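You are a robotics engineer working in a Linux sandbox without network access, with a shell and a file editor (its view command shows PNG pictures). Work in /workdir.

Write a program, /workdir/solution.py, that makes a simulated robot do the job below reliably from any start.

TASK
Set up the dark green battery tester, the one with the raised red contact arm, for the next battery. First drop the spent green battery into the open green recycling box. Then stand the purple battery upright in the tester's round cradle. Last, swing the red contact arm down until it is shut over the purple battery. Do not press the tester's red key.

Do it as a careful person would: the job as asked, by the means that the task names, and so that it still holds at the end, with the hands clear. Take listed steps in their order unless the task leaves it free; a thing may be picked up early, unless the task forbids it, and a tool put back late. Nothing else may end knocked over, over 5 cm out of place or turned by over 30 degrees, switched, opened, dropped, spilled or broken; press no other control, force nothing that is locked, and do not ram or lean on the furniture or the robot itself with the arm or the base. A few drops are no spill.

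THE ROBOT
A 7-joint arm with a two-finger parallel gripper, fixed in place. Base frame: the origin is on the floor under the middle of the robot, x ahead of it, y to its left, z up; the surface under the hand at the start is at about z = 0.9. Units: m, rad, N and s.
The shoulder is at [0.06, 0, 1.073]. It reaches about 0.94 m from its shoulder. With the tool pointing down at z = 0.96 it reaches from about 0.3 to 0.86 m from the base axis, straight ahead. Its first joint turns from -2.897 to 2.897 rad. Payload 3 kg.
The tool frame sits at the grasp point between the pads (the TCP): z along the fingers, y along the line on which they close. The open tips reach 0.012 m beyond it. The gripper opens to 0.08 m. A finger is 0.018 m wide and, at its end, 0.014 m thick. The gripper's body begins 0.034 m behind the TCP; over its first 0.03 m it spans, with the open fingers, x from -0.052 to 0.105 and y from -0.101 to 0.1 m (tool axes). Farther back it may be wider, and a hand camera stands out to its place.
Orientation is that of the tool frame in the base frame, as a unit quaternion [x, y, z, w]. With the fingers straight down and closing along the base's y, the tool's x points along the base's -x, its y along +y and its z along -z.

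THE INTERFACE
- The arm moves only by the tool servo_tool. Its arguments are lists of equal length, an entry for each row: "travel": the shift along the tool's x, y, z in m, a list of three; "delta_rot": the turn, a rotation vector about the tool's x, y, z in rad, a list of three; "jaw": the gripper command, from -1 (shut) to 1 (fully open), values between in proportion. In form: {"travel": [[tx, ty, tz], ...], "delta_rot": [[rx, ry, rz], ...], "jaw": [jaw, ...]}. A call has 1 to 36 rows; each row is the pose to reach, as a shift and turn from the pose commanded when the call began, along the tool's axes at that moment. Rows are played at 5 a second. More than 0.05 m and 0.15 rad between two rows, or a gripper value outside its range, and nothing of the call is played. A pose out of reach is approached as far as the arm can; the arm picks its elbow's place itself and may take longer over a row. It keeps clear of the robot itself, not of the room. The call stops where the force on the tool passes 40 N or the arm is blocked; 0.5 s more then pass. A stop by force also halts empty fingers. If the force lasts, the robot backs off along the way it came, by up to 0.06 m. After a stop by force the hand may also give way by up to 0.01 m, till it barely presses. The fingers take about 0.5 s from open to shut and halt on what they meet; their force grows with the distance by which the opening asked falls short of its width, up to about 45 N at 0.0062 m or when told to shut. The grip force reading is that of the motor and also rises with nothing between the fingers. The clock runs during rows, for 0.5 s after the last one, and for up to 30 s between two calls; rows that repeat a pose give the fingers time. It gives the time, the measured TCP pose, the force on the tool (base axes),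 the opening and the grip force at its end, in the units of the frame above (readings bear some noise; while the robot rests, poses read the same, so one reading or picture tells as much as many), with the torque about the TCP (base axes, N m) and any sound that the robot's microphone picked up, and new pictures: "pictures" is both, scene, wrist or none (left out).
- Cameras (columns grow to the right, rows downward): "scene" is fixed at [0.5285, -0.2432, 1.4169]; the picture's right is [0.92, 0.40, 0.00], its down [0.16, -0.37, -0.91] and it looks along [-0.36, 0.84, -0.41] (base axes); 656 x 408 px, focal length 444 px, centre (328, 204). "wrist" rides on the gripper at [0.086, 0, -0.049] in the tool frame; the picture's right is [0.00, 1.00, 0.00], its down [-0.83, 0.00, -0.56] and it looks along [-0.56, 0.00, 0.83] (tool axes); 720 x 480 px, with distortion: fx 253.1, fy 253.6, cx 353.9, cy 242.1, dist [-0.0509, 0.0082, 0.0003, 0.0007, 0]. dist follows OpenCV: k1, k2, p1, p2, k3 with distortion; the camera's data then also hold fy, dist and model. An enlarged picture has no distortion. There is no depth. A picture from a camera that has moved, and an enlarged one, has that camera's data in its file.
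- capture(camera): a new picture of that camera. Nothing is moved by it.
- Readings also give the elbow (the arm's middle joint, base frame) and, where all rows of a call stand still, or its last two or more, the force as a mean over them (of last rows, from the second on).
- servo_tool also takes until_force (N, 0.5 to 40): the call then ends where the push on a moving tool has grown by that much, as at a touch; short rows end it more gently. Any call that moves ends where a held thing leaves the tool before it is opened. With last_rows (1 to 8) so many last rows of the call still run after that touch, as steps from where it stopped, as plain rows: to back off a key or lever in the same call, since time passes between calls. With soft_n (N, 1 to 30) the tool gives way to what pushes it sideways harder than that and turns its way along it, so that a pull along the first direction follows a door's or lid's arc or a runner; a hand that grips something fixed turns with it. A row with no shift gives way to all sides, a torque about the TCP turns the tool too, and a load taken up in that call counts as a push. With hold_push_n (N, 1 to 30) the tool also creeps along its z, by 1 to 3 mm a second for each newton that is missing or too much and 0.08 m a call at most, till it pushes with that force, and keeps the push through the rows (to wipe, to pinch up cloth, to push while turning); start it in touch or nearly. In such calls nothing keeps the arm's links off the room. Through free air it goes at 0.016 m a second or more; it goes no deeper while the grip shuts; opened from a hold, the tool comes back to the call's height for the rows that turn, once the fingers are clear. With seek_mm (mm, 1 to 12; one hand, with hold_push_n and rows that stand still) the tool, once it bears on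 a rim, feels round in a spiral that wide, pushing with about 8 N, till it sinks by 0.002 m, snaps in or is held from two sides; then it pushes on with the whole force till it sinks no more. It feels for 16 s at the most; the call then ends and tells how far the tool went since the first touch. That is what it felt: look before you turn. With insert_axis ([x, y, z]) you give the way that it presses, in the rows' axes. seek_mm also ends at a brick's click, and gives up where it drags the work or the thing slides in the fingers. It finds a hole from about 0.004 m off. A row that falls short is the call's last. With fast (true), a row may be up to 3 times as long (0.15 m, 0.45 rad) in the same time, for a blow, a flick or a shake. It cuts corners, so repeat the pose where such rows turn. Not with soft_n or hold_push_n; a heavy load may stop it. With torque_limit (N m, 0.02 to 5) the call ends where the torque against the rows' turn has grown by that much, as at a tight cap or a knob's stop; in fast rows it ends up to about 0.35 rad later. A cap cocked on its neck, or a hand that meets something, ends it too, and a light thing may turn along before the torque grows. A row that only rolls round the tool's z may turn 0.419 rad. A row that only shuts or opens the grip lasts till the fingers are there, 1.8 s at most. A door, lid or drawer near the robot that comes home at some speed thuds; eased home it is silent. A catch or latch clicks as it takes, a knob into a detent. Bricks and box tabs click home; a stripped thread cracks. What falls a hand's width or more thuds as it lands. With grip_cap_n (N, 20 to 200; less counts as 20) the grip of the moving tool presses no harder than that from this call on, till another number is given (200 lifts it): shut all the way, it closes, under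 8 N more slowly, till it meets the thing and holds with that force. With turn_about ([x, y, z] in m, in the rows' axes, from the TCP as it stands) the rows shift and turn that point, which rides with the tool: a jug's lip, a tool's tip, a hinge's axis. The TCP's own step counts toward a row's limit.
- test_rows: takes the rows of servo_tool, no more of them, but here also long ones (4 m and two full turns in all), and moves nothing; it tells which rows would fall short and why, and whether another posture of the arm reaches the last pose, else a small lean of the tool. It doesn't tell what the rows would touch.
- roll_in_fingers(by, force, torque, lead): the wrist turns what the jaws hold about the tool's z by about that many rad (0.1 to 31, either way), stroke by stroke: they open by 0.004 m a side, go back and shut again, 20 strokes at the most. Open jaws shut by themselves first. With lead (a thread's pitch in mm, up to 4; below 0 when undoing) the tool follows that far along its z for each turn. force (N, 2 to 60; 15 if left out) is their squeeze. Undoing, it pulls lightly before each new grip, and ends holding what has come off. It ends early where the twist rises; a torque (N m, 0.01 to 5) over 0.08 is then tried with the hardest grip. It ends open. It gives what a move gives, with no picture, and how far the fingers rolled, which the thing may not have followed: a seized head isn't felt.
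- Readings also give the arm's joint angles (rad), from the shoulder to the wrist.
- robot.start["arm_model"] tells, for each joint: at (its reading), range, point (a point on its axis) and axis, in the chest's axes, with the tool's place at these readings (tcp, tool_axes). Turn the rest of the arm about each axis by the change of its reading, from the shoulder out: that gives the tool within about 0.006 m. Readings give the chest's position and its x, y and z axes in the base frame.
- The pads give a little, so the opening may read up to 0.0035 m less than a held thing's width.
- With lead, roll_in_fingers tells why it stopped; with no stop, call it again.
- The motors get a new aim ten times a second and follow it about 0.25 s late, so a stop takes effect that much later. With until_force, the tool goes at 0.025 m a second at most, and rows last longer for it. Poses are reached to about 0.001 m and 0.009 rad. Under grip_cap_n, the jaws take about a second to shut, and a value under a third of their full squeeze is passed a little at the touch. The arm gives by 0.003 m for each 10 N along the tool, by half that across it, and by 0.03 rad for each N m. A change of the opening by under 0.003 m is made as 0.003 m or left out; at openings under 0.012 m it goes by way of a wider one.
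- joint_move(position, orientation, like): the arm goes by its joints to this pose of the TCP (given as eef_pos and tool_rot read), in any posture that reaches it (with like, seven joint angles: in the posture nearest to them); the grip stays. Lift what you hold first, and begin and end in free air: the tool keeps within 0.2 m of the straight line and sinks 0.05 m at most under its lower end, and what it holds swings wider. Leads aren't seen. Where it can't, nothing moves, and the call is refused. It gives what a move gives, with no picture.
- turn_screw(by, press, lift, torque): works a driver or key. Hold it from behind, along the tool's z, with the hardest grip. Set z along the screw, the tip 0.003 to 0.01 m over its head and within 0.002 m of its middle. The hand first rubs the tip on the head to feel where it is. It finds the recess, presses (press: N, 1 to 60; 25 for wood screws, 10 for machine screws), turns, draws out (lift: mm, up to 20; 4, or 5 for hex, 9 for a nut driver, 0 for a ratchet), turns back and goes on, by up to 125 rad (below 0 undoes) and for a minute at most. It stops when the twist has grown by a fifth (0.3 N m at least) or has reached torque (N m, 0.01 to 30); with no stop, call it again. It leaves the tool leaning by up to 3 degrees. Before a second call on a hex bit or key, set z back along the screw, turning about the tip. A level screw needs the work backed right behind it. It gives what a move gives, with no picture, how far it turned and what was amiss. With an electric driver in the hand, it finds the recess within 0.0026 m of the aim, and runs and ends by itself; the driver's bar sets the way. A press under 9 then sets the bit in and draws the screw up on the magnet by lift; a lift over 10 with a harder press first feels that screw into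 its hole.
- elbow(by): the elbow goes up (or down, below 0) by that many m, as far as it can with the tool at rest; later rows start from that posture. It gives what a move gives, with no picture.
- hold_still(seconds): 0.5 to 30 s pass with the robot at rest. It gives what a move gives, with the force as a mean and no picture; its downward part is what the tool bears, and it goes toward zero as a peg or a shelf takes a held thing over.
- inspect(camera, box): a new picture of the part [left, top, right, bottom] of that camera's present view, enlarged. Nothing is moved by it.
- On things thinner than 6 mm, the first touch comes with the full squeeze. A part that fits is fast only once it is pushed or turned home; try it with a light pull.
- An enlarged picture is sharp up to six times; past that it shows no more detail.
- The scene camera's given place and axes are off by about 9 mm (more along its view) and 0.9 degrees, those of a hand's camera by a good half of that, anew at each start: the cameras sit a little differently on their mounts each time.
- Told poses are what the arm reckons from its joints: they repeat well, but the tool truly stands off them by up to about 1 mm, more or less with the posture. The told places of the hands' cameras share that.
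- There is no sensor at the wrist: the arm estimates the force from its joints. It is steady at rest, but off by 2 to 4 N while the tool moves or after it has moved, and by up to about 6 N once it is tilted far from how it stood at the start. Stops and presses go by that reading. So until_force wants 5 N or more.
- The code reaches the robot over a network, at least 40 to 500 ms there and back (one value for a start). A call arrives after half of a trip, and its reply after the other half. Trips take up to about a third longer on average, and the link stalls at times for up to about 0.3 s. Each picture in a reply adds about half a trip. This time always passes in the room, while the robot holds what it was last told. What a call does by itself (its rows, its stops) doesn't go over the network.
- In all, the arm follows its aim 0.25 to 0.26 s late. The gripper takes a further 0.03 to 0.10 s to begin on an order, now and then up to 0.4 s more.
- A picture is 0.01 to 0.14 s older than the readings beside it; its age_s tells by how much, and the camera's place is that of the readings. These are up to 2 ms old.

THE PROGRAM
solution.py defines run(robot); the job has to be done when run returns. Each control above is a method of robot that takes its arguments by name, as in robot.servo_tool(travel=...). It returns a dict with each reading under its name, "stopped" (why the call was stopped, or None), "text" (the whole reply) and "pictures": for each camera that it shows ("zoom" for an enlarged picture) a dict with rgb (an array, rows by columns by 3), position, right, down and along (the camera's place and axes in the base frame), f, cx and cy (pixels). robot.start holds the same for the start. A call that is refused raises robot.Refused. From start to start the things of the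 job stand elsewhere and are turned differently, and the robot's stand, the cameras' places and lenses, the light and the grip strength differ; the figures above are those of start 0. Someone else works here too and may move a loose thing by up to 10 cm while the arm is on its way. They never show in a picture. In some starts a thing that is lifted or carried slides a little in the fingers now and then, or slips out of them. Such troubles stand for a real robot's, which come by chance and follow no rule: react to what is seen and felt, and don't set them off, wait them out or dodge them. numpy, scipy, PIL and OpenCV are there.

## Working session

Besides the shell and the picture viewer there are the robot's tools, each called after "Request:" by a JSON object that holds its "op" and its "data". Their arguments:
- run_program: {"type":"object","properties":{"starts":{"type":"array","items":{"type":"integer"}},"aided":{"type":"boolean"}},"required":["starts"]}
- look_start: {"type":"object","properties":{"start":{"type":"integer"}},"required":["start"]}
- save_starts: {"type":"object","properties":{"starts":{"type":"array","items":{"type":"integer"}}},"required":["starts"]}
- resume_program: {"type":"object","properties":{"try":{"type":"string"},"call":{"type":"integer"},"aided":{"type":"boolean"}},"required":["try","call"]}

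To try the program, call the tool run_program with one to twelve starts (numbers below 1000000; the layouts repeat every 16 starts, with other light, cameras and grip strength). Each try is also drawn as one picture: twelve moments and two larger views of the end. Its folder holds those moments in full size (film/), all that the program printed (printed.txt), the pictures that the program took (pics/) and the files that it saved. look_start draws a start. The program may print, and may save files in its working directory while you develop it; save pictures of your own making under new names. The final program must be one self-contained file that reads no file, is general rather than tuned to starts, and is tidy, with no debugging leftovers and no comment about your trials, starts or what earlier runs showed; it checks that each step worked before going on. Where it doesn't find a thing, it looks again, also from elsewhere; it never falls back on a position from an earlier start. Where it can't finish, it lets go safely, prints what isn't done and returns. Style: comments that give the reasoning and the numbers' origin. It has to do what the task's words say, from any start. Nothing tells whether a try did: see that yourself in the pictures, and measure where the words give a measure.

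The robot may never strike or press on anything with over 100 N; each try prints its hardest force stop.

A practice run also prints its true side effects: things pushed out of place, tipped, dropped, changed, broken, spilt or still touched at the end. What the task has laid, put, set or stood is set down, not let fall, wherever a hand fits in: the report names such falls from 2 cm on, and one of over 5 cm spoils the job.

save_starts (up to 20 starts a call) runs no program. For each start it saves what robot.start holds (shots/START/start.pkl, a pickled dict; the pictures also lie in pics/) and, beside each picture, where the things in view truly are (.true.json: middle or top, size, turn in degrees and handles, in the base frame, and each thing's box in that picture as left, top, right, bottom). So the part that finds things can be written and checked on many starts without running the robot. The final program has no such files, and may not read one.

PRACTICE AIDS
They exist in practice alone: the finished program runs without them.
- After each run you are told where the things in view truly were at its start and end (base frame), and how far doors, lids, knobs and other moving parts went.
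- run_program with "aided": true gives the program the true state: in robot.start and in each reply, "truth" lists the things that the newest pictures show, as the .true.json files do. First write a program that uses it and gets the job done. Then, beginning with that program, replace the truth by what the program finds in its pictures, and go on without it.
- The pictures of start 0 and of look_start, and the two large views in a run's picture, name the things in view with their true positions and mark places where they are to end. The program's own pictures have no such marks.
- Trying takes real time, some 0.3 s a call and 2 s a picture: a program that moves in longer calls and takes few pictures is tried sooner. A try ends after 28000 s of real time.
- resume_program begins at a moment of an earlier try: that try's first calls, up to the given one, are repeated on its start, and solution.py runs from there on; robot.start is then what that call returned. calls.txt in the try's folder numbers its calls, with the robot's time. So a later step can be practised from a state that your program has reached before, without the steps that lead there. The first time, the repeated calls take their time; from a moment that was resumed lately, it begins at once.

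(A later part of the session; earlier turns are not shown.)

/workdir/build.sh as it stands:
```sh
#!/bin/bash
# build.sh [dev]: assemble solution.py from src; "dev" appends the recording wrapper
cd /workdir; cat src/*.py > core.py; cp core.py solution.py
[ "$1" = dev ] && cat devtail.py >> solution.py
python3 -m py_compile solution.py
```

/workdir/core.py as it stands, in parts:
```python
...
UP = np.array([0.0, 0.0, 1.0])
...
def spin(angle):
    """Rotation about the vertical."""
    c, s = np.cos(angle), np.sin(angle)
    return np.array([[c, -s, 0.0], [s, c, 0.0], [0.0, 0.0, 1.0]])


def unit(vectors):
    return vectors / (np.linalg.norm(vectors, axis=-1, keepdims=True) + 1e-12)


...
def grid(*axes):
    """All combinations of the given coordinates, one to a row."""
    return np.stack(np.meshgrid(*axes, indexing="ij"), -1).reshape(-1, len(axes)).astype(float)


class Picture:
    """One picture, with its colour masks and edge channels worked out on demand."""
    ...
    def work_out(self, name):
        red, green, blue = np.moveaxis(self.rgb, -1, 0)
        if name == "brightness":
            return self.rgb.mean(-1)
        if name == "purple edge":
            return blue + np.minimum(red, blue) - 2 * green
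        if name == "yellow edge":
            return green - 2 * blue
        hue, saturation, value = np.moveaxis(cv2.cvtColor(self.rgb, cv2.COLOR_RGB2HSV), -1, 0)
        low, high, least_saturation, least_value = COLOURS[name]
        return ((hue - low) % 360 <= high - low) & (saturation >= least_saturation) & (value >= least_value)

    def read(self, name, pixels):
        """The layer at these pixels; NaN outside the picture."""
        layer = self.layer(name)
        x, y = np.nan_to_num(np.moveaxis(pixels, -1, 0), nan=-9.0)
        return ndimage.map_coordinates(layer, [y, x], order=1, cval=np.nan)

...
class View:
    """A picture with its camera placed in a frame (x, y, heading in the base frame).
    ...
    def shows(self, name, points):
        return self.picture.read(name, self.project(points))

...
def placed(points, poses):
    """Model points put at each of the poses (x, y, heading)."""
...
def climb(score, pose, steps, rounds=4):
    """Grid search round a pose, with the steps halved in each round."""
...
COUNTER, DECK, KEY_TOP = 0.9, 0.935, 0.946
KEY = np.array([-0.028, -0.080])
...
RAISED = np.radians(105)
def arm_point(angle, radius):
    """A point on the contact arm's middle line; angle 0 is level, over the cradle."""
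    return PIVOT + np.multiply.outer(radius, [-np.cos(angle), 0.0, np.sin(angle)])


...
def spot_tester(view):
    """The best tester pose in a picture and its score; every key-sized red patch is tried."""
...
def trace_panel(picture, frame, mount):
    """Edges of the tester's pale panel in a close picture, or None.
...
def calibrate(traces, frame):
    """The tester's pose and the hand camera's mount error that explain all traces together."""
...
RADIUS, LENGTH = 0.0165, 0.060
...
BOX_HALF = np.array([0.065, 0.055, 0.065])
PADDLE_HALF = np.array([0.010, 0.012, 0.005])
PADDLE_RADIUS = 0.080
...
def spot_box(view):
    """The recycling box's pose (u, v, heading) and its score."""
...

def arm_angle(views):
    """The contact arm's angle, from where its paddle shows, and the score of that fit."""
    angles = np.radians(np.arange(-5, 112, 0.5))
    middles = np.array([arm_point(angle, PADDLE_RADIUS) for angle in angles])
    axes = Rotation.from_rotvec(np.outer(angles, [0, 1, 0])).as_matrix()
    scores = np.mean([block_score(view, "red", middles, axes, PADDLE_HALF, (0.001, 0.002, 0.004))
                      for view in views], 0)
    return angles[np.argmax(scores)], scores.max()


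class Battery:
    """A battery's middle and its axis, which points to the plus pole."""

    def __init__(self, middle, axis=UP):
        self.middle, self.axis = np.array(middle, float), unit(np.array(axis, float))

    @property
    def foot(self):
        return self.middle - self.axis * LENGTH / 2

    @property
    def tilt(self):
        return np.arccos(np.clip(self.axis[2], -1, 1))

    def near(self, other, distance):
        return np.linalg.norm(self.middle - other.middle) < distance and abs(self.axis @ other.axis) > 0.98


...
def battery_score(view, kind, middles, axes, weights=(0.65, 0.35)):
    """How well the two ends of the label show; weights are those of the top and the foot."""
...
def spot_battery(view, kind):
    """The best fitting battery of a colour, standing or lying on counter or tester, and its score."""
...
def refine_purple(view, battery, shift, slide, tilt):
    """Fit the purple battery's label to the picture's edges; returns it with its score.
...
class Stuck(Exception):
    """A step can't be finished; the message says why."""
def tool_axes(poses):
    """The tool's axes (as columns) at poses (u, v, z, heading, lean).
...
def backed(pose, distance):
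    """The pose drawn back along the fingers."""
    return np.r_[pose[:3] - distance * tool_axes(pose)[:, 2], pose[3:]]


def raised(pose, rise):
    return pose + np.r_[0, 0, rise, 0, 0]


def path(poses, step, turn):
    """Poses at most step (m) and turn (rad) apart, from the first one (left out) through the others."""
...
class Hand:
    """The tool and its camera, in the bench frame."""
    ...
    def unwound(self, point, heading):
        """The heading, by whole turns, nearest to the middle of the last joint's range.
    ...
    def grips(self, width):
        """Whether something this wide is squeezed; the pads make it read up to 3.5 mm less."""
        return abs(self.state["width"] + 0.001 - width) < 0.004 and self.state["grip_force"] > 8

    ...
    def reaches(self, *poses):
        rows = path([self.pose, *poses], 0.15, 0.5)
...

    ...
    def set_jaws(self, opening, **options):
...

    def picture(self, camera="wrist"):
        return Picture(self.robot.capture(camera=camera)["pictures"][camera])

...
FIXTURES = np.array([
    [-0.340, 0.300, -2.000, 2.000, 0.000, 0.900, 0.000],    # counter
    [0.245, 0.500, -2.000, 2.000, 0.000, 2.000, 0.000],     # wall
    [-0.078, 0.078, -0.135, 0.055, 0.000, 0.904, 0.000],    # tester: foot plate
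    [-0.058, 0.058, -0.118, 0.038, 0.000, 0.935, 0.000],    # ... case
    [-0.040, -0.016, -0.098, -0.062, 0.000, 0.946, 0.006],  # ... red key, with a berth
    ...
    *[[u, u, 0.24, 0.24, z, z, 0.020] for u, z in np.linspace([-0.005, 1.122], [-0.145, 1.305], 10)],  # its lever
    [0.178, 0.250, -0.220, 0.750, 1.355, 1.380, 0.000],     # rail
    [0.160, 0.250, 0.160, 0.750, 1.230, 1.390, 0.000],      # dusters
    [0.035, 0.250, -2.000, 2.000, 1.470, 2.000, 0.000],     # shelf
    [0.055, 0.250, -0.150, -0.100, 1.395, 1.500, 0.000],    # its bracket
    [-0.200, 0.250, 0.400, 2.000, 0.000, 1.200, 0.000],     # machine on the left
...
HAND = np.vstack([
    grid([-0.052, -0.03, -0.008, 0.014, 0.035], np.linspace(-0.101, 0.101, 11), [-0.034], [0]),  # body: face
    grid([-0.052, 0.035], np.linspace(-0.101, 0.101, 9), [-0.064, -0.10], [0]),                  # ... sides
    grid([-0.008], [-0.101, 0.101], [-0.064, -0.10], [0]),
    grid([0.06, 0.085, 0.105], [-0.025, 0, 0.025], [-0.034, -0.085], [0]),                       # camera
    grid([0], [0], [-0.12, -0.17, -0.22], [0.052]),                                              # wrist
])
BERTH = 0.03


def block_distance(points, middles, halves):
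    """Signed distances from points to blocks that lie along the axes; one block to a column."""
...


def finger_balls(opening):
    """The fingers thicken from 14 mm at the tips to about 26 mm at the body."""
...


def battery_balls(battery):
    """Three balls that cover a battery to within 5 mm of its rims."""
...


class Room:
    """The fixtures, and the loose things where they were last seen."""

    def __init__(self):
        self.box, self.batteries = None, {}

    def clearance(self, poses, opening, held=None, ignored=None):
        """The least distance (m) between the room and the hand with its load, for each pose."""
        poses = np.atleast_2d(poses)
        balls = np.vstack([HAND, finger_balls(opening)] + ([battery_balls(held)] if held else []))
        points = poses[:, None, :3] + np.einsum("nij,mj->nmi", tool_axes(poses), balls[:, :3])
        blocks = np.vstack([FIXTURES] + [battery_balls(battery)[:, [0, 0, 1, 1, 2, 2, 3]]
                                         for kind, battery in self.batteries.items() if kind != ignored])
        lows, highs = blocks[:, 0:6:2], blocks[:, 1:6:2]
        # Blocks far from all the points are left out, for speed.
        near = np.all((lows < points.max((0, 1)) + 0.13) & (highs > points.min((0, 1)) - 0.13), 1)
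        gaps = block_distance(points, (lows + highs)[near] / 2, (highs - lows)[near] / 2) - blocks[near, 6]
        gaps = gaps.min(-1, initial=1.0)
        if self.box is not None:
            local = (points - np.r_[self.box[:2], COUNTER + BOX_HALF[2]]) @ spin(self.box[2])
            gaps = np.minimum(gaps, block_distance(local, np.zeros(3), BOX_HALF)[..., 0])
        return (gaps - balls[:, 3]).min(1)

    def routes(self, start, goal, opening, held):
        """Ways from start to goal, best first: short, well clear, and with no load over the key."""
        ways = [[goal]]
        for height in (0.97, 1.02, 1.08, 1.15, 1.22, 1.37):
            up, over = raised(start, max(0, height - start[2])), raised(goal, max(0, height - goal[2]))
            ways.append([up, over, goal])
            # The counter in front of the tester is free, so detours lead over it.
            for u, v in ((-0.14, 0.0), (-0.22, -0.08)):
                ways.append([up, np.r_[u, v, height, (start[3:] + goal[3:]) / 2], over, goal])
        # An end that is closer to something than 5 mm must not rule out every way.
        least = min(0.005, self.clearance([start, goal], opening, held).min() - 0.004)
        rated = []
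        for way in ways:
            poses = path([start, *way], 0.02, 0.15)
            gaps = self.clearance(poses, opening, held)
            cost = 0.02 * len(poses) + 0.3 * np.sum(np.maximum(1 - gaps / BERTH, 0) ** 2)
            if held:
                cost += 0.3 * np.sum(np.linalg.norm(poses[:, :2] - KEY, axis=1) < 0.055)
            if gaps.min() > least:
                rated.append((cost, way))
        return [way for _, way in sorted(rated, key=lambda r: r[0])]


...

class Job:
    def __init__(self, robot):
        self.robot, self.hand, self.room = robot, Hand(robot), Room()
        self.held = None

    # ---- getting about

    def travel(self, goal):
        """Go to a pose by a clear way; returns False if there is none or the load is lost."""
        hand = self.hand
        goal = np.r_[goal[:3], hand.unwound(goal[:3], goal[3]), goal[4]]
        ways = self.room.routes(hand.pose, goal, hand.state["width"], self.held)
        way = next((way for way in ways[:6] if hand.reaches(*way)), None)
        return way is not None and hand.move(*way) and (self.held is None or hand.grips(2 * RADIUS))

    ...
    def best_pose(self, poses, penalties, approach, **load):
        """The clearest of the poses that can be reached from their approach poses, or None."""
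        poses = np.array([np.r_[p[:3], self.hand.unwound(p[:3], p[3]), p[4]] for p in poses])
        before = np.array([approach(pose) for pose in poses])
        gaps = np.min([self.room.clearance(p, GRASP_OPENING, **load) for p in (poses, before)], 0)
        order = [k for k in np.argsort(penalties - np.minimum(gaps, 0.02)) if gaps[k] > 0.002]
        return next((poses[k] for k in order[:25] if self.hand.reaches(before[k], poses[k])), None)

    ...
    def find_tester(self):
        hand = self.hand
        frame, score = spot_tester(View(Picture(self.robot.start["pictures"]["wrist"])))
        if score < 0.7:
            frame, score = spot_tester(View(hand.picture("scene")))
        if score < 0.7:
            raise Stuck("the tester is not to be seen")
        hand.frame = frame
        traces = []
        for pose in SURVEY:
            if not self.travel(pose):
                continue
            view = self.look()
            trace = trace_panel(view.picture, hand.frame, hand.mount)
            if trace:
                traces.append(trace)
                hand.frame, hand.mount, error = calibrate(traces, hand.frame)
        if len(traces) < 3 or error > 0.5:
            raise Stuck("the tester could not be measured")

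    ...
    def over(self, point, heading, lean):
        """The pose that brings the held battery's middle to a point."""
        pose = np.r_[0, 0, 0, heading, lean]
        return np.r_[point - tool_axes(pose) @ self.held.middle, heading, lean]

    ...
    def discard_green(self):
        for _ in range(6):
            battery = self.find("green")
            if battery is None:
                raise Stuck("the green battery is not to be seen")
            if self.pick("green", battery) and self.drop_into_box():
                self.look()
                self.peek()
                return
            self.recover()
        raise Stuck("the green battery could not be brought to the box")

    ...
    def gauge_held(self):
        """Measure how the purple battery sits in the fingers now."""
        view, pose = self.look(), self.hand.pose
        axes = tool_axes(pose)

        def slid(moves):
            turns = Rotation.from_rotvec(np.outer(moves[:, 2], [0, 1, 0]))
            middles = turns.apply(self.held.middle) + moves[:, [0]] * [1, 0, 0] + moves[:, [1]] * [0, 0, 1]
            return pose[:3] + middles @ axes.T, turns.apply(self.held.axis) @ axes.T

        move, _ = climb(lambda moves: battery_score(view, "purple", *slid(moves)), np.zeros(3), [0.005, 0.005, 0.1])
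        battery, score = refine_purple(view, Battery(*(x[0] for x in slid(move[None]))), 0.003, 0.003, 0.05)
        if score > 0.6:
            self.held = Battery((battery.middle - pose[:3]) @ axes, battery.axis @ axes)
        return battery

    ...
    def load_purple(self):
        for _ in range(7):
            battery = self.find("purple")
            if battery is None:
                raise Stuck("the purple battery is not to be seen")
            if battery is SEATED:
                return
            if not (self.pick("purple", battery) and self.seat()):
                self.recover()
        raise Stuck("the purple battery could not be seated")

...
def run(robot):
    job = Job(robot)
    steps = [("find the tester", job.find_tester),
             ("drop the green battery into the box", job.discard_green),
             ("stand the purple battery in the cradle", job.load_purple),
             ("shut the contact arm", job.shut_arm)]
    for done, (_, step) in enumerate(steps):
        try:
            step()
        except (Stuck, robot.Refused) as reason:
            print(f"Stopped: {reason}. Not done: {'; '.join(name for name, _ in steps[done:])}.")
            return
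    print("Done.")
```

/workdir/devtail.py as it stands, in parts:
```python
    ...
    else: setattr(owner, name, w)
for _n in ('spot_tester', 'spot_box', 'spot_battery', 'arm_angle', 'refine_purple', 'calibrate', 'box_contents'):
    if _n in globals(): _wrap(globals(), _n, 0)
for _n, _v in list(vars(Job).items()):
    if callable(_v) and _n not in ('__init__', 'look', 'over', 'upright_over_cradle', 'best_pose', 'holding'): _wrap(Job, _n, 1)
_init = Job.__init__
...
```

```bash
cd /workdir && cat > pics.py <<'E'
import sys,pickle,cv2,numpy as np
# pics.py cols width run:idx,idx ...
cols,w=int(sys.argv[1]),int(sys.argv[2]); ims=[]
for a in sys.argv[3:]:
    run,idx=a.split(':'); L=pickle.load(open(f'runs/{run}/log.pkl','rb'))
    for k in idx.split(','):
        e=L[int(k)]; im=cv2.resize(e['pic']['rgb'][...,::-1],(w,w*2//3),interpolation=cv2.INTER_AREA)
        cv2.putText(im,f"{run[4:]}:{k}",(3,14),0,.45,(0,255,255)); ims.append(im)
while len(ims)%cols: ims.append(ims[0]*0)
cv2.imwrite('v/a.png',np.vstack([np.hstack(ims[k:k+cols]) for k in range(0,len(ims),cols)]))
E
sed -n '/>drop_into/,$p' runs/008_start5/log.txt | grep -v "spot_box\|>sight\|=sight\|=travel\|>plan" | cut -c1-170; python3 pics.py 3 450 008_start1:7,9,10 008_start5:8,9,10
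```

```text
  >drop_into_box
    >travel [0.1323 -0.1224 1.1 -0 0.2]
      #27 servo r17 t 27.7 [0.1325 -0.1228 1.101 0.0015 0.1983] F [-1 -1.2 -4.4] w 0.0331 g 23.3  
    #28 PIC 7 wrist ery[0.1294 -0.1226 1.091] t18; box[0.1455 -0.1117 0.965] t0; ery[-0.2461 -0.3197 0.93] t0; cr[-0.0003 -0.0003]; arm 105.0
    >travel [0.147 -0.112 1.1 -0 0.2]
      #31 servo r1 t 29.4 [0.147 -0.1119 1.101 0.0015 0.1983] F [-2.4 -0.6 -3.7] w 0.0331 g 23  
    #32 PIC 8 wrist ery[0.1445 -0.1116 1.091] t18; box[0.1455 -0.1117 0.965] t0; ery[-0.2461 -0.3197 0.93] t0; cr[-0.0003 -0.0003]; arm 105.0
    #33 servo r3 t 31.8 [0.1476 -0.112 1.07 0.0015 0.1983] F [-1.2 0.4 -1.9] w 0.0331 g 23.3  
    #34 servo r1 t 32.8 [0.1477 -0.112 1.07 0.0015 0.1983] F [-1.7 0.5 -0.7] w 0.0619 g 0  heard: thud
    #35 servo r1 t 33.7 [0.1474 -0.1115 1.099 0.0015 0.1964] F [-0.8 -0.4 -1.3] w 0.0619 g 0  
  =drop_into_box True (0.8s)
  #36 PIC 9 wrist ery[0.1315 -0.1116 0.934] t0; box[0.1455 -0.1117 0.965] t0; ery[-0.2461 -0.3197 0.93] t0; cr[-0.0003 -0.0003]; arm 105.0
  >peek
    >travel [0.109 -0.0394 1.1 1.833 -0.2]
      #39 servo r23 t 39.9 [0.1088 -0.0394 1.1 1.827 -0.1988] F [-1.3 1 -0.4] w 0.0619 g 0  
    #40 PIC 10 wrist ery[0.1315 -0.1116 0.934] t0; box[0.1455 -0.1117 0.965] t0; ery[-0.2461 -0.3197 0.93] t0; cr[-0.0003 -0.0003]; arm 105.0
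>load_purple
  >find purple
      #41 PIC 11 wrist ery[0.1315 -0.1116 0.934] t0; box[0.1455 -0.1117 0.965] t0; ery[-0.2461 -0.3197 0.93] t0; cr[-0.0003 -0.0003]; arm 105.0
      =spot_battery (None, 0) (0.0s)
    >travel [-0.2 -0.12 1.15 -0.3 0]
      #43 servo r20 t 45.6 [-0.2006 -0.1194 1.149 -0.3036 0.0062] F [-0.2 0.1 0.3] w 0.0619 g 0.1  
      #44 PIC 12 wrist ery[0.1315 -0.1116 0.934] t0; box[0.1455 -0.1117 0.965] t0; ery[-0.2461 -0.3197 0.93] t0; cr[-0.0003 -0.0003]; arm 105.0
      =spot_battery (B([-0.2444 -0.3169 0.93] ax [0 0 1]), 0.6016) (0.1s)
  =find B([-0.2444 -0.3169 0.93] ax [0 0 1]) (0.5s)
  >pick purple B([-0.2444 -0.3169 0.93] ax [0 0 1])
    #45 servo r1 t 47 [-0.2001 -0.1195 1.149 -0.3016 0.0043] F [0.1 -0.3 0.1] w 0.0619 g 0.1  
    =plan_grasp [-0.2444 -0.3169 0.94 -0 0.35] (0.0s)
    >travel [-0.2632 -0.3169 0.9917 -0 0.35]
      #48 servo r8 t 49.6 [-0.2632 -0.3175 0.9906 0.0061 0.352] F [-1.1 -2.3 -0.4] w 0.0619 g 0.1  
      #49 PIC 13 wrist ery[0.1315 -0.1116 0.934] t0; box[0.1455 -0.1117 0.965] t0; ery[-0.2789 -0.2566 0.93] t0; cr[-0.0003 -0.0003]; arm 105.0
      =spot_battery (B([-0.2799 -0.2582 0.93] ax [0 0 1]), 0.8828) (0.1s)
      #50 test would fall short: row 1, 2 (row 1: joint 2, 4 at its end (1 is at the shoulder); short by 0.008 m and 0.0 rad; another posture of the arm reaches the 
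      #51 test would fall short: row 1, 2 (row 1: the arm would meet the robot's body; short by 0.035 m and 0.122 rad; another posture of the arm reaches the last po
    =plan_grasp [-0.2799 -0.2582 0.94 0.2618 0.35] (0.0s)
    >travel [-0.2981 -0.263 0.9917 0.2618 0.35]
      #54 servo r5 t 54.4 [-0.298 -0.2625 0.9917 0.2642 0.3508] F [-2 -2.4 -1.5] w 0.0619 g 0.1  
      #55 PIC 14 wrist ery[0.1315 -0.1116 0.934] t0; box[0.1455 -0.1117 0.965] t0; ery[-0.2908 -0.2355 0.93] t0; cr[-0.0003 -0.0003]; arm 105.0
      =spot_battery (B([-0.2926 -0.2359 0.93] ax [0 0 1]), 0.8963) (0.1s)
      #56 test would fall short: row 1, 2 (row 1: joint 2, 4 at its end (1 is at the shoulder); short by 0.023 m and 0.192 rad; another posture of the arm reaches th
      #57 test would fall short: row 1, 2, 3 (row 1: joint 2, 4 at its end (1 is at the shoulder); short by 0.011 m and 0.14 rad; another posture of the arm reaches 
      #58 test would fall short: row 1, 2 (row 1: joint 2, 4 at its end (1 is at the shoulder); short by 0.013 m and 0.0 rad; another posture of the arm reaches the 
      #59 test would fall short: row 1, 2, 3 (row 1: joint 2, 4 at its end (1 is at the shoulder); short by 0.014 m and 0.262 rad; another posture of the arm reaches
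      #60 test would fall short: row 2 (row 2: joint 2, 4 at its end (1 is at the shoulder); short by 0.019 m and 0.0 rad; another posture of the arm reaches the las
      #61 test would fall short: row 1, 2, 3, 4 (row 1: joint 2, 4 at its end (1 is at the shoulder); short by 0.009 m and 0.227 rad; another posture of the arm reac
    =plan_grasp [-0.2926 -0.2359 0.94 0.7854 0.35] (0.1s)
    >travel [-0.3059 -0.2492 0.9917 0.7854 0.35]
      #64 servo r5 t 58.1 [-0.3052 -0.2494 0.9912 0.7835 0.3494] F [1.7 -2.7 -0.5] w 0.0619 g 0  
      #65 PIC 15 wrist ery[0.1315 -0.1116 0.934] t0; box[0.1455 -0.1117 0.965] t0; ery[-0.2908 -0.2355 0.93] t0; cr[-0.0003 -0.0003]; arm 105.0
      =spot_battery (B([-0.2918 -0.2361 0.93] ax [0 0 1]), 0.8581) (0.1s)
    #66 servo r6 t 61.3 [-0.2924 -0.2359 0.9392 0.7832 0.3486] F [1.1 -1.8 -0.5] w 0.0619 g 0  
    #67 servo r1 t 62.9 [-0.2923 -0.2359 0.9393 0.7832 0.3486] F [0.7 -2.7 -0.5] w 0.0328 g 23.3  
    #68 servo r4 t 64.3 [-0.2929 -0.2354 0.9752 0.786 0.3514] F [0.1 -2.6 -3.2] w 0.0328 g 22.5  
  =pick True (1.4s)
  >seat
    >travel [-0.0002 0 1.014 0 0.3486]
      #70 servo r15 t 68.2 [-0.0006 -0.0002 1.015 -0.0009 0.352] F [-1.3 -2 -2] w 0.0328 g 22.6  
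    >gauge_held
      #71 PIC 16 wrist ery[0.1315 -0.1116 0.934] t0; box[0.1455 -0.1117 0.965] t0; ery[0.0007 -0.0003 1.005] t1; cr[-0.0003 -0.0003]; arm 105.0
      =refine_purple (B([0.0017 0.0001 1.005] ax [0.02 0.015 1]), 0.9476) (0.1s)
    =gauge_held B([0.0017 0.0001 1.005] ax [0.02 0.015 1]) (0.3s)
    #72 servo r2 t 69.8 [-0.003 -0.0005 1.002 0.0021 0.3701] F [-1 -0.8 -1.2] w 0.0328 g 23.2  
    >gauge_held
      #73 PIC 17 wrist ery[0.1315 -0.1116 0.934] t0; box[0.1455 -0.1117 0.965] t0; ery[-0.0013 -0.0003 0.992] t1; cr[-0.0003 -0.0003]; arm 105.0
      =refine_purple (B([-0.0004 -0.0005 0.9923] ax [-0 0.011 1]), 0.9413) (0.1s)
    =gauge_held B([-0.0004 -0.0005 0.9923] ax [-0 0.011 1]) (0.3s)
    #74 servo r9 t 72.7 [-0.0019 -0.0001 0.9743 0.0005 0.3701] F [-0.6 -1.8 5] w 0.0328 g 22.9  
    >gauge_held
      #75 PIC 18 wrist ery[0.1315 -0.1116 0.934] t0; box[0.1455 -0.1117 0.965] t0; ery[-0.0003 -0.0003 0.965] t1; cr[-0.0003 -0.0003]; arm 105.0
      =refine_purple (B([0.0134 0 0.9663] ax [-0.006 -0.003 1]), 0.5114) (0.1s)
    =gauge_held B([0.0134 0 0.9663] ax [-0.006 -0.003 1]) (0.3s)
    #76 servo r1 t 74.6 [-0.0019 -0.0001 0.9743 0.0002 0.3701] F [-0.5 -3.1 -1.4] w 0.0616 g 0.1  
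    #77 servo r3 t 75.8 [-0.0223 0.0004 1.024 -0.0009 0.3701] F [-1 -0.1 -3] w 0.0616 g 0.2  
  =seat True (0.9s)
  >find purple
      #78 PIC 19 wrist ery[0.1315 -0.1116 0.934] t0; box[0.1455 -0.1117 0.965] t0; ery[-0.0003 -0.0003 0.965] t0; cr[-0.0003 -0.0003]; arm 105.0
  =find B([0 0 0.965] ax [0 0 1]) (0.2s)
>shut_arm
  >travel [-0.07 -0.03 1.08 0 0.35]
    #80 servo r3 t 77.7 [-0.0704 -0.03 1.079 0.0011 0.354] F [-0.5 1 -0.2] w 0.0616 g 0  
  #81 PIC 20 wrist ery[0.1315 -0.1116 0.934] t0; box[0.1455 -0.1117 0.965] t0; ery[-0.0003 -0.0003 0.965] t0; cr[-0.0003 -0.0003]; arm 105.0
  =arm_angle (1.946, 0.6043) (0.0s)
  #82 servo r1 t 79.1 [-0.0701 -0.0298 1.079 0.0007 0.354] F [-0.5 1 -0.2] w 0.0475 g 0  
  >travel [0.0585 0 1.116 0 0.15]
    #84 servo r4 t 80.7 [0.0581 0.0005 1.115 0.0032 0.1442] F [0.7 -1.7 -0.8] w 0.0475 g 0.1  
  #85 PIC 21 wrist ery[0.1315 -0.1116 0.934] t0; box[0.1455 -0.1117 0.965] t0; ery[-0.0003 -0.0003 0.965] t0; cr[-0.0003 -0.0003]; arm 105.0
  =arm_angle (1.728, 0.5487) (0.0s)
  #86 servo r4 t 83.1 [0.0636 0.0003 1.08 0.0033 0.1462] F [-2.1 -0.3 -0.6] w 0.0475 g 0  
  #87 servo r1 t 84.5 [0.0638 -0.0007 1.081 -0.0062 0.1482] F [-2.5 -2.2 0.9] w 0.0238 g 18.2  
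  #88 servo r1 t 85.4 [0.0638 -0.0007 1.081 -0.0062 0.1482] F [-2.7 -2 0.9] w 0.0238 g 18.2  
  #89 servo r19 t 89.8 [-0.0358 -0.0002 1.018 -0.0025 0.1562] F [0.2 -3.9 0.7] w 0.0241 g 17.7  
  #90 servo r7 t 91.9 [-0.037 -0.0004 1.006 -0.0005 0.1562] F [-0.8 -1.9 -0.7] w 0.0238 g 18.9 STOP stopped in row 7: the force on the tool changed by as much as was aske
  #91 servo r1 t 92.9 [-0.0364 0.0005 1.006 -0.0005 0.1562] F [-1.2 -1.2 -0.5] w 0.0479 g 0.1  
  #92 servo r4 t 94.4 [-0.07 -0.0294 1.081 0.0037 0.3477] F [-0.5 -2.4 -1.3] w 0.0479 g 0.1  
  #93 PIC 22 wrist ery[0.1315 -0.1116 0.934] t0; box[0.1455 -0.1117 0.965] t0; ery[-0.0003 -0.0003 0.965] t0; cr[-0.0003 -0.0003]; arm 1.4
  =arm_angle (0.0087, 0.655) (0.0s)
```

View /workdir/v/a.png

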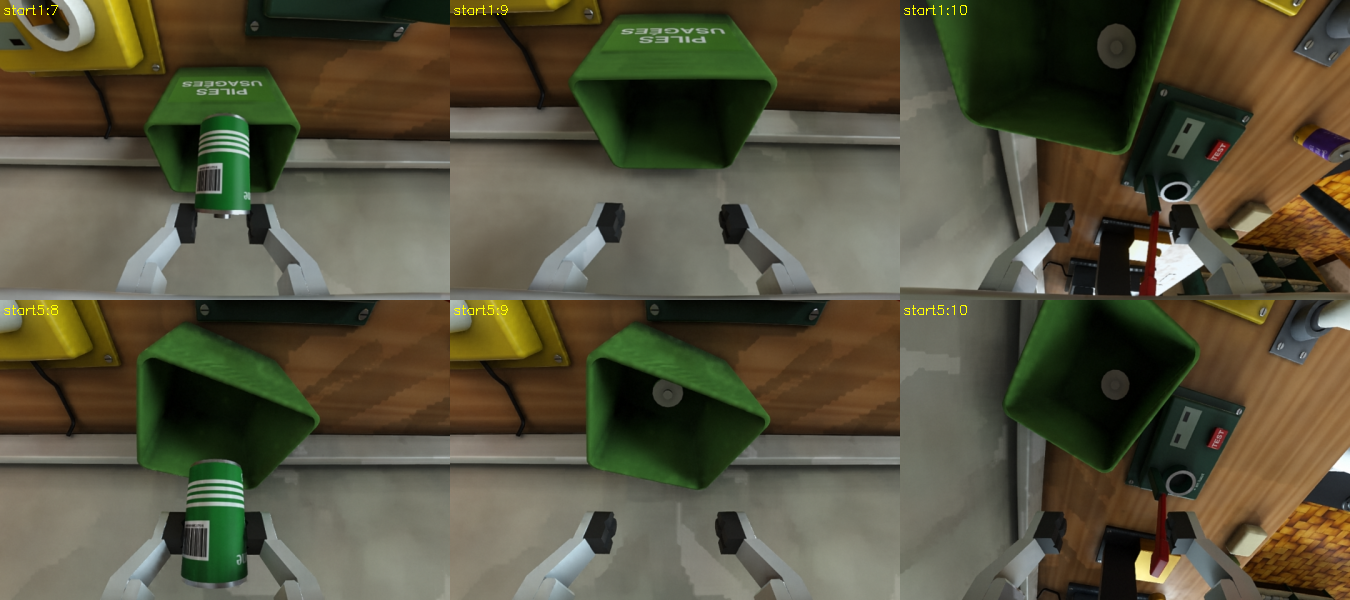

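```bash
cd /workdir && python3 - <<'E'
import re
s=open('src/50_room.py').read()
s=s.replace("""    [0.178, 0.250, -0.220, 0.750, 1.355, 1.380, 0.000],     # rail""","""    [0.174, 0.250, -0.190, 0.750, 1.355, 1.380, 0.000],     # rail""")
s=s.replace("""    [0.055, 0.250, -0.150, -0.100, 1.395, 1.500, 0.000],    # its bracket""","""    [0.075, 0.250, -0.065, -0.025, 1.398, 1.500, 0.000],    # its bracket""")
s=s.replace("""    grid([0], [0], [-0.12, -0.17, -0.22], [0.052]),                                              # wrist
""","""    grid([0], [0], [-0.13, -0.18, -0.23], [0.052]),                                              # wrist
    grid([0.035], [-0.035], [-0.135], [0.04]),                                                   # ... its handle
    grid([-0.018, 0.018], [-0.018, 0.018], [-0.27], [0.022]),                                    # ... its top
""")
a=s.index("class Room:")
s=s[:a]+'''class Room:
    """The fixtures, and the loose things where they were last seen."""

    def __init__(self, hand):
        self.hand, self.box, self.batteries = hand, None, {}

    def balls(self, poses, opening, load):
        """Middles (one row for each pose) and radii of the balls for hand, load and forearm's end."""
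        axes = tool_axes(poses)
        balls = np.vstack([HAND, finger_balls(opening)] + ([battery_balls(load)] if load else []))
        points = poses[:, None, :3] + np.einsum("nij,mj->nmi", axes, balls[:, :3])
        # By the arm model, the forearm ends 0.207 m behind the TCP and 0.088 m off the tool's
        # axis, on the side of the elbow (about 1.4 m over the base). It bulges to its right.
        along = axes[:, :, 2]
        wrist = poses[:, :3] - 0.207 * along
        right = unit(np.cross(along, self.hand.base + 1.4 * UP - wrist))
        end = wrist + 0.088 * np.cross(right, along)
        return (np.concatenate([points, end[:, None], (end - 0.075 * right)[:, None]], 1),
                np.r_[balls[:, 3], 0.06, 0.056])

    def clearance(self, poses, opening, load=None, ignored=None):
        """The least distance (m) between the room and the hand with its load, for each pose."""
        points, radii = self.balls(np.atleast_2d(poses), opening, load)
        blocks = np.vstack([FIXTURES] + [battery_balls(battery)[:, [0, 0, 1, 1, 2, 2, 3]]
                                         for kind, battery in self.batteries.items() if kind != ignored])
        lows, highs = blocks[:, 0:6:2], blocks[:, 1:6:2]
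        # Blocks far from all the points are left out, for speed.
        near = np.all((lows < points.max((0, 1)) + 0.12) & (highs > points.min((0, 1)) - 0.12), 1)
        gaps = block_distance(points, (lows + highs)[near] / 2, (highs - lows)[near] / 2) - blocks[near, 6]
        gaps = gaps.min(-1, initial=1.0)
        if self.box is not None:
            local = (points - np.r_[self.box[:2], COUNTER + BOX_HALF[2]]) @ spin(self.box[2])
            gaps = np.minimum(gaps, block_distance(local, np.zeros(3), BOX_HALF)[..., 0])
        return (gaps - radii).min(1)

    def routes(self, start, goal, opening, load):
        """Clear ways from start to goal, best first."""
        ways = [[goal]]
        for height in (0.97, 1.02, 1.07, 1.10, 1.13, 1.20, 1.37):
            up, over = raised(start, max(0, height - start[2])), raised(goal, max(0, height - goal[2]))
            ways.append([up, over, goal])
            if np.linalg.norm(goal - start) > 0.06:
                ways += [[up, np.r_[u, v, height, turned[3:]], over, goal]
                         for u, v in DETOURS for turned in (start, goal)]
        # An end that is closer to something than 5 mm must not rule out every way.
        least = min(0.005, self.clearance([start, goal], opening, load).min() - 0.004)
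        rated = []
        for way in sorted(ways, key=lambda way: len(path([start, *way], 0.02, 0.15))):
            poses = path([start, *way], 0.02, 0.15)
            if len(rated) > 5 and len(poses) > sorted(cost for cost, _ in rated)[2]:
                break
            # Costs are counted in steps of 2 cm: nearness to things weighs most. A load may
            # slip, so it is kept low, and off the key.
            gaps = self.clearance(poses, opening, load)
            cost = np.sum(1 + 15 * np.maximum(1 - gaps / BERTH, 0) ** 2)
            if load:
                cost += np.sum(10 * (poses[:, 2] - COUNTER) + 15 * (np.linalg.norm(poses[:, :2] - KEY, axis=1) < 0.05))
            if gaps.min() > least:
                rated.append((cost, way))
        return [way for _, way in sorted(rated, key=lambda r: r[0])]
'''
s=s.replace("BERTH = 0.03\n","BERTH = 0.03\n# Detours lead over the free counter before the tester, or past either side of the raised arm.\nDETOURS = [(-0.13, 0.0), (-0.22, -0.08), (0.04, -0.055), (0.04, 0.055)]\n")
open('src/50_room.py','w').write(s)

s=open('src/30_things.py').read()
s=s.replace('''def arm_angle(views):''','''def box_contents(view, box):
    """The area (m2) of bare metal or white print seen inside the box, whose walls are all green."""
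    half = BOX_HALF[:2] - 0.010
    spots = grid(np.arange(-half[0], half[0], 0.002), np.arange(-half[1], half[1], 0.002), [COUNTER + 0.045])
    points = placed(spots, box)[0]
    # Only what is seen through the opening counts.
    rise = (COUNTER + 2 * BOX_HALF[2] - points[:, 2:]) / (view.place[2] - points[:, 2:])
    at_rim = (points + rise * (view.place - points) - np.r_[box[:2], 0]) @ spin(box[2])
    through = np.all(np.abs(at_rim[:, :2]) < half, 1)
    return np.nansum(view.shows("grey", points[through])) * 0.002 ** 2


def arm_angle(views):''')
open('src/30_things.py','w').write(s)
s=open('src/10_camera.py').read()
s=s.replace('''        low, high, least''','''        if name == "grey":
            return (saturation < 0.4) & (value > 22)
        low, high, least''')
open('src/10_camera.py','w').write(s)
E
cat > src/60_job.py <<'E'


# ---------------------------------------------------------------- the job

LEAN = 0.5
GRASP_OPENING = 0.062
STANDOFF = 0.055
TOUCH = 7
SLIDE = 0.022
SHUT = np.radians(5)
SEATED = Battery([0, 0, DECK + LENGTH / 2])
HOME = np.array([-0.15, -0.08, 1.22, 0.0, 0.0])
FACING = np.array([-0.07, -0.03, 1.08, 0.0, 0.35])
SURVEY = [HOME, np.array([-0.05, -0.09, 1.13, 0.7, 0.0]), np.array([-0.05, 0.0, 1.13, -0.7, 0.0]), FACING,
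          backed(np.array([0.0, 0.0, 0.975, 0.0, LEAN]), STANDOFF)]
LOOKOUTS = np.array([[-0.18, 0.00, 1.12, -0.9, 0.2], [-0.20, -0.33, 1.12, 1.2, 0.2], [-0.20, -0.15, 1.17, 0.0, 0.0],
                     [-0.18, 0.02, 1.15, 0.7, 0.2], [0.08, -0.24, 1.10, 1.3, 0.0], [0.06, 0.06, 1.12, -0.7, 0.0]])


class Job:
    def __init__(self, robot):
        self.robot, self.hand = robot, Hand(robot)
        self.room = Room(self.hand)
        self.held = None
        self.bumps = 0

    # ---- getting about

    def holding(self):
        return self.held is not None and self.hand.grips(2 * RADIUS)

    def travel(self, goal):
        """Go to a pose by a clear way; returns False if there is none or the load is lost."""
        hand = self.hand
        goal = np.r_[goal[:3], hand.unwound(goal[:3], goal[3]), goal[4]]
        ways = self.room.routes(hand.pose, goal, hand.state["width"], self.held)
        way = next((way for way in ways[:6] if hand.reaches(*way)), None)
        if way is None:
            return False
        arrived = hand.move(*way, step=0.025 if self.held else 0.035)
        if self.held and not self.holding():
            return False
        if not arrived:
            self.bumps += 1
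            if self.bumps > 1:
                raise Stuck("something is in the arm's way")
        return arrived

    def look(self):
        view = self.hand.look()
        if view.place[2] > COUNTER + 2 * BOX_HALF[2] + 0.03:
            box, score = spot_box(view)
            if score > 0.6:
                self.room.box = box
        return view

    def best_pose(self, poses, penalties, approach, opening=GRASP_OPENING, **load):
        """The clearest of the poses that can be reached from their approach poses, or None."""
        poses = np.array([np.r_[p[:3], self.hand.unwound(p[:3], p[3]), p[4]] for p in poses])
        before = np.array([approach(pose) for pose in poses])
        gaps = np.min([self.room.clearance(p, opening, **load) for p in (poses, before)], 0)
        order = [k for k in np.argsort(penalties - np.minimum(gaps, 0.016)) if gaps[k] > 0.002]
        return next((poses[k] for k in order[:30] if self.hand.reaches(before[k], poses[k])), None)

    # ---- step 0

    def find_tester(self):
        hand = self.hand
        frame, score = spot_tester(View(Picture(self.robot.start["pictures"]["wrist"])))
        if score < 0.7:
            frame, score = spot_tester(View(hand.picture("scene")))
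        if score < 0.7:
            raise Stuck("the tester is not to be seen")
        hand.frame = frame
        traces, best = [], 0.3
        for pose in SURVEY:
            if not self.travel(pose):
                continue
            view = self.look()
            trace = trace_panel(view.picture, hand.frame, hand.mount)
            if trace:
                traces.append(trace)
                hand.frame, hand.mount, error = calibrate(traces, hand.frame)
            purple, score = spot_battery(view, "purple")
            if score > best:
                self.room.batteries["purple"], best = purple, score
        if len(traces) < 3 or error > 0.5:
            raise Stuck("the tester could not be measured")

    # ---- batteries

    def sight(self, kind):
        view = self.look()
        battery, score = SEATED, seated_score(view, kind)
        if score < 0.6:
            battery, score = spot_battery(view, kind)
        if score < 0.45:
            return None
        self.room.batteries[kind] = battery
        return battery

    def find(self, kind):
        battery = self.sight(kind)
        for pose in [backed(raised(self.hand.pose, 0.04), 0.06), *LOOKOUTS]:
            if battery is None and self.travel(pose):
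                battery = self.sight(kind)
        return battery

    def plan_grasp(self, kind, battery):
        def best(poses, penalties):
            return self.best_pose(poses, penalties, lambda pose: backed(pose, STANDOFF), ignored=kind)

        if battery.tilt < 0.5:
            options = grid(np.radians(np.arange(-180, 180, 15)), [LEAN, 0.35, 0.15], [0.020, 0.013])
            poses = [np.r_[battery.middle + (LENGTH / 2 - depth) * UP, heading, lean]
                     for heading, lean, depth in options]
            return best(poses, np.abs(options - [0, LEAN, 0.020]) @ [0.002, 0.01, 0.7])
        grasp = best(*tipping_grasps(battery)) if kind == "purple" else None
        if grasp is None:
            options = grid([0, np.pi], [0, 0.25, -0.25, -0.5], [0, 0.012, -0.012])
            poses = [np.r_[battery.middle + shift * battery.axis + 0.002 * UP, battery.heading + turn, lean]
                     for turn, lean, shift in options]
            grasp = best(poses, np.abs(options) @ [0.0003, 0.008, 0.3])
        return grasp

    def pick(self, kind, battery):
        hand = self.hand
        hand.set_jaws(GRASP_OPENING)
        for _ in range(7):
            grasp = self.plan_grasp(kind, battery)
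            if grasp is None or not self.travel(backed(grasp, STANDOFF)):
                return False
            expected, battery = battery, self.sight(kind)
            if battery is None:
                return False
            if battery.near(expected, 0.003):
                break
        else:
            return False
        grasp[:3] += battery.middle - expected.middle
        if not hand.move(grasp, step=0.01, until_force=TOUCH + 3):
            return False
        hand.set_jaws(0.0, grip_cap_n=200)
        if not hand.grips(2 * RADIUS):
            return False
        # The pads centre the battery between them and turn it parallel to their faces.
        pose = hand.pose
        axes = tool_axes(pose) * [1, 0, 1]
        self.held = Battery((battery.middle - pose[:3]) @ axes, battery.axis @ axes)
        del self.room.batteries[kind]
        return hand.move(raised(grasp, 0.045 if battery is SEATED else 0.025), step=0.01) and self.holding()

    def over(self, point, heading, lean):
        """The pose that brings the held battery's middle to a point."""
        pose = np.r_[0, 0, 0, heading, lean]
        return np.r_[point - tool_axes(pose) @ self.held.middle, heading, lean]

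    def release(self):
        self.held = None
        self.hand.set_jaws(GRASP_OPENING)
        self.hand.move(backed(self.hand.pose, STANDOFF), step=0.02)

    def put_down(self):
        """Set the held battery on the free counter: upright if it can be, else ready to be tipped up."""
        spots = grid([-0.16, -0.19, -0.13, -0.23], [-0.06, -0.12, -0.02, -0.2])
        away = np.linalg.norm(spots - spots[0], axis=1) * 0.02
        lean, poses, penalties = upright_lean(self.held), [], []
        for spot, penalty in zip(spots, away):
            for heading in np.radians([0, -30, 30] if 0 < lean < 1 else [110, 90, 130, 150, 70]):
                if 0 < lean < 1:
                    poses.append(self.over(np.r_[spot, COUNTER + LENGTH / 2 + 0.015], heading, lean))
                    penalties.append(penalty + 0.002 * abs(heading))
                    continue
                lying = Battery(np.r_[spot, COUNTER + RADIUS], [np.cos(heading), np.sin(heading), 0])
                tipping = tipping_grasps(lying)[0][0]
                if self.room.clearance(tipping, GRASP_OPENING)[0] > 0.004:
                    level = (heading, lean - np.pi / 2) if lean > 0 else (heading + np.pi, lean + np.pi / 2)
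                    poses.append(self.over(lying.middle + 0.015 * UP, *level))
                    penalties.append(penalty + 0.002 * abs(heading - 1.9))
        pose = self.best_pose(poses, np.array(penalties), lambda pose: pose, load=self.held) if poses else None
        if pose is not None and self.travel(pose):
            self.hand.move(raised(pose, -0.022), step=0.004, until_force=TOUCH)
        elif self.holding():
            raise Stuck("there is no room to set the battery down")
        self.release()

    def recover(self):
        """After a failed try: end with the hand empty, open and a little way back."""
        if self.holding():
            return self.put_down()
        if self.hand.state["width"] < 0.02:
            self.hand.move(raised(self.hand.pose, 0.01))
        self.release()

    # ---- step 1

    def drop_into_box(self):
        hand, room = self.hand, self.room
        down = -UP @ tool_axes(hand.pose)
        self.held = Battery(self.held.middle + SLIDE * down, self.held.axis)
        for _ in range(5):
            box = room.box
            options = grid(np.radians(np.arange(-90, 91, 15)), [LEAN, 0.35, 0.2], [0, -0.012])
            poses = [self.over(np.r_[box[0] + shift, box[1], COUNTER + 2 * BOX_HALF[2] + 0.045], heading, lean)
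                     for heading, lean, shift in options]
            hover = self.best_pose(poses, np.abs(options - [0, LEAN, 0]) @ [0.002, 0.01, 0.1], lambda pose: pose,
                                   load=self.held)
            if hover is None or not self.travel(hover):
                return False
            self.look()
            if np.linalg.norm(room.box[:2] - box[:2]) < 0.012:
                break
        else:
            return False
        lower = np.array([raised(hover, -0.01 * k) for k in range(8)])
        lowest = lower[max(0, np.sum(np.cumprod(room.clearance(lower, GRASP_OPENING) > 0.010)) - 1)]
        hand.move(lowest, step=0.015, until_force=TOUCH + 3)
        dropped = self.holding()
        self.held = None
        hand.set_jaws(GRASP_OPENING)
        hand.move(hover)
        return dropped

    def box_has_battery(self):
        """Look down into the box; the camera sees little behind itself, so it stays 25 mm short of the middle."""
        box = self.room.box
        options = grid(np.radians(np.arange(-90, 120, 15)), [1.07, 1.09, 1.11, 1.13], [0, -0.2], [0, -0.02, -0.04, -0.06])
        poses = []
        for heading, z, lean, shift in options:
            camera = tool_axes(np.r_[0, 0, 0, heading, lean]) @ [0.086 + 0.025, 0, -0.049]
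            poses.append(np.r_[box[0] + shift - camera[0], box[1] - camera[1], z, heading, lean])
        pose = self.best_pose(poses, np.abs(options) @ [0.001, 0.02, 0.002, 0.15], lambda pose: pose)
        if pose is not None:
            self.travel(pose)
        return box_contents(self.look(), self.room.box) > 5e-5

    def discard_green(self):
        dropped = False
        for _ in range(6):
            battery = self.find("green")
            if battery is None:
                if dropped or self.box_has_battery():
                    return
                raise Stuck("the green battery is not to be seen")
            dropped = self.pick("green", battery) and self.drop_into_box()
            if not dropped:
                self.recover()
            if self.hand.pose[0] > 0.05 and self.box_has_battery():
                return
        raise Stuck("the green battery could not be brought to the box")

    # ---- step 2

    def gauge_held(self):
        """Measure how the purple battery sits in the fingers now."""
        view, pose = self.look(), self.hand.pose
        axes = tool_axes(pose)

        def slid(moves):
            turns = Rotation.from_rotvec(np.outer(moves[:, 2], [0, 1, 0]))
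            middles = turns.apply(self.held.middle) + moves[:, [0]] * [1, 0, 0] + moves[:, [1]] * [0, 0, 1]
            return pose[:3] + middles @ axes.T, turns.apply(self.held.axis) @ axes.T

        def score(moves):
            return battery_score(view, "purple", *slid(moves))

        moves = grid(np.arange(-0.025, 0.026, 0.005), np.arange(-0.015, 0.031, 0.005), np.arange(-0.6, 0.61, 0.15))
        move, _ = climb(score, moves[np.argmax(score(moves))], [0.002, 0.002, 0.05], 3)
        battery, fit = refine_purple(view, Battery(*(x[0] for x in slid(move[None]))), 0.003, 0.003, 0.05)
        if fit > 0.6:
            self.held = Battery((battery.middle - pose[:3]) @ axes, battery.axis @ axes)
        return fit > 0.6

    def upright_at(self, u, v, foot, heading):
        return self.over(np.r_[u, v, foot + LENGTH / 2], heading, upright_lean(self.held))

    def seat(self):
        hand = self.hand
        headings = np.radians(np.arange(-60, 61, 15))
        seated = self.best_pose([self.upright_at(0, 0, DECK, heading) for heading in headings],
                                0.004 * np.abs(headings), lambda pose: raised(pose, 0.04))
        if seated is None:
            return False
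        heading = seated[3]
        if not self.travel(self.upright_at(-0.115, -0.005, DECK, heading)):
            return False
        self.gauge_held()
        if not self.travel(self.upright_at(0, 0, DECK + 0.045, heading)):
            return False
        for _ in range(4):
            self.gauge_held()
            hand.move(self.upright_at(0, 0, DECK + 0.026, heading), step=0.008, until_force=TOUCH)
            self.gauge_held()
            hand.move(*[self.upright_at(0, 0, DECK + rise, heading) for rise in (0.023, -0.005)], step=0.004,
                      until_force=TOUCH)
            if seated_score(self.look(), "purple") > 0.6:
                self.release()
                return True
            if not (hand.move(raised(hand.pose, 0.025), step=0.01) and self.holding()):
                break
        return False

    def load_purple(self):
        battery = self.room.batteries.get("purple")
        for _ in range(9):
            battery = battery or self.find("purple")
            if battery is None:
                raise Stuck("the purple battery is not to be seen")
            if battery is SEATED:
                return
            if not (self.pick("purple", battery) and self.seat()):
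                self.recover()
            battery = None
        raise Stuck("the purple battery could not be seated")

    # ---- step 3

    def swing(self, start):
        hand = self.hand

        def at(angle):
            return np.r_[arm_point(angle, PADDLE_RADIUS), 0.0, 0.15]

        hand.set_jaws(0.048)
        if not self.travel(backed(at(start), 0.03)):
            return
        if hand.move(at(start), step=0.01, until_force=TOUCH + 3):
            hand.set_jaws(0.0, grip_cap_n=20)
            hand.set_jaws(0.0)
            if hand.grips(2 * PADDLE_HALF[1]):
                arc = [at(angle) for angle in np.arange(start, np.radians(9), -np.radians(5))]
                if hand.move(at(start), *arc[1:]):
                    hand.move(*[at(angle) for angle in np.radians(np.arange(8, -5, -2))], until_force=TOUCH + 1)
        hand.set_jaws(0.048)
        hand.move(backed(hand.pose, 0.035))

    def shut_arm(self):
        angle = RAISED
        for _ in range(3):
            self.swing(angle)
            self.travel(FACING)
            view = self.look()
            angle, score = arm_angle([view])
            if score > 0.4 and angle < SHUT and seated_score(view, "purple") > 0.45:
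                self.travel(HOME)
                return
            if score < 0.4 or angle > np.radians(85):
                angle = RAISED
        raise Stuck("the contact arm is not seen shut over the purple battery")


def run(robot):
    job = Job(robot)
    steps = [("find the tester", job.find_tester),
             ("drop the green battery into the box", job.discard_green),
             ("stand the purple battery in the cradle", job.load_purple),
             ("shut the contact arm", job.shut_arm)]
    for done, (_, step) in enumerate(steps):
        try:
            step()
        except (Stuck, robot.Refused) as reason:
            print(f"Stopped: {reason}. Not done: {'; '.join(name for name, _ in steps[done:])}.")
            return
    print("Done.")
E
python3 - <<'E'
s=open('/workdir/src/60_job.py').read()
s=s.replace('''class Job:''','''def seated_score(view, kind):
    """How well a battery's top end shows in the cradle, which hides its foot."""
    return float(battery_score(view, kind, SEATED.middle[None], SEATED.axis[None], weights=(1, 0))[0])


def upright_lean(held):
    """The lean of the hand at which the held battery (in the tool frame) stands upright."""
    return np.arctan2(-held.axis[0], -held.axis[2])


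def tipping_grasps(battery):
    """Grasps of a lying battery from which a quarter turn of the hand stands it up, with penalties."""
    options = grid([-0.72, -0.62, -0.82], [0.010, 0.016])
    poses = [np.r_[battery.middle + shift * battery.axis + 0.003 * UP, battery.heading, lean]
             for lean, shift in options]
    return poses, np.abs(options - options[0]) @ [0.08, 0.5]


class Job:''')
open('/workdir/src/60_job.py','w').write(s)
s=open('/workdir/src/30_things.py').read()
s=s.replace('''    @property
    def foot(self):
        return self.middle - self.axis * LENGTH / 2
''','''    @property
    def heading(self):
        return np.arctan2(self.axis[1], self.axis[0])
''')
open('/workdir/src/30_things.py','w').write(s)
s=open('/workdir/devtail.py').read()
s=s.replace("'box_contents')","'box_contents', 'seated_score')").replace("'upright_over_cradle'","'upright_at'")
open('/workdir/devtail.py','w').write(s)
E
./build.sh dev && python3 - <<'E'
import core as c, numpy as np, time, pickle
class H: base=np.array([-.568,-.19,0])
r=c.Room(H()); r.box=np.array([.137,.004,-1.6])
print(r.clearance(c.SURVEY,0.08), r.clearance(c.LOOKOUTS,0.062))
t=time.time(); w=r.routes(np.array([-.02,.28,1.3,-.78,0]),c.SURVEY[0],0.08,None); print(time.time()-t,len(w)); print(np.round(w[0],3))
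print(r.clearance([[.147,0,1.147,0,.2],[.147,-.112,1.1,0,.2],[.0585,0,1.116,0,.15]],.033))
P,R=r.balls(np.array([[0,0,1.,0,0]]),.03,None); print(P[0,-2:])
for run,ks in (('008_start1',(7,9,10)),('008_start5',(8,9,10)),('008_start0',(0,1,2))):
    L=pickle.load(open(f'runs/{run}/log.pkl','rb'))
    for k in ks:
        e=L[k]; v=c.View(c.Picture(e['pic']),e['frame'],e['mount']); b,s=c.spot_box(v); print(run,k,round(s,2),c.box_contents(v,b))
E
```

```text
[0.13407794 0.06995957 0.06995957 0.09372635 0.04390931] [0.08553456 0.11332715 0.18578434 0.11773336 0.05377068 0.02473504]
0.526879072189331 5
[[-0.02  0.28  1.37 -0.78  0.  ]
 [-0.22 -0.08  1.37  0.    0.  ]
 [-0.15 -0.08  1.37  0.    0.  ]
 [-0.15 -0.08  1.22  0.    0.  ]]
[-0.01622884  0.01958601  0.01073142]
[[-0.0834547  -0.02791618  1.207     ]
 [-0.0596625  -0.09904235  1.207     ]]
008_start1 7 0.88 0.0011867172
008_start1 9 0.99 0.0
008_start1 10 0.67 0.0010184167
008_start5 8 0.93 0.0
008_start5 9 1.0 0.00042985563
008_start5 10 0.88 0.0009997766
008_start0 0 0.93 0.0
008_start0 1 0.81 0.0
008_start0 2 0.78 0.0
```

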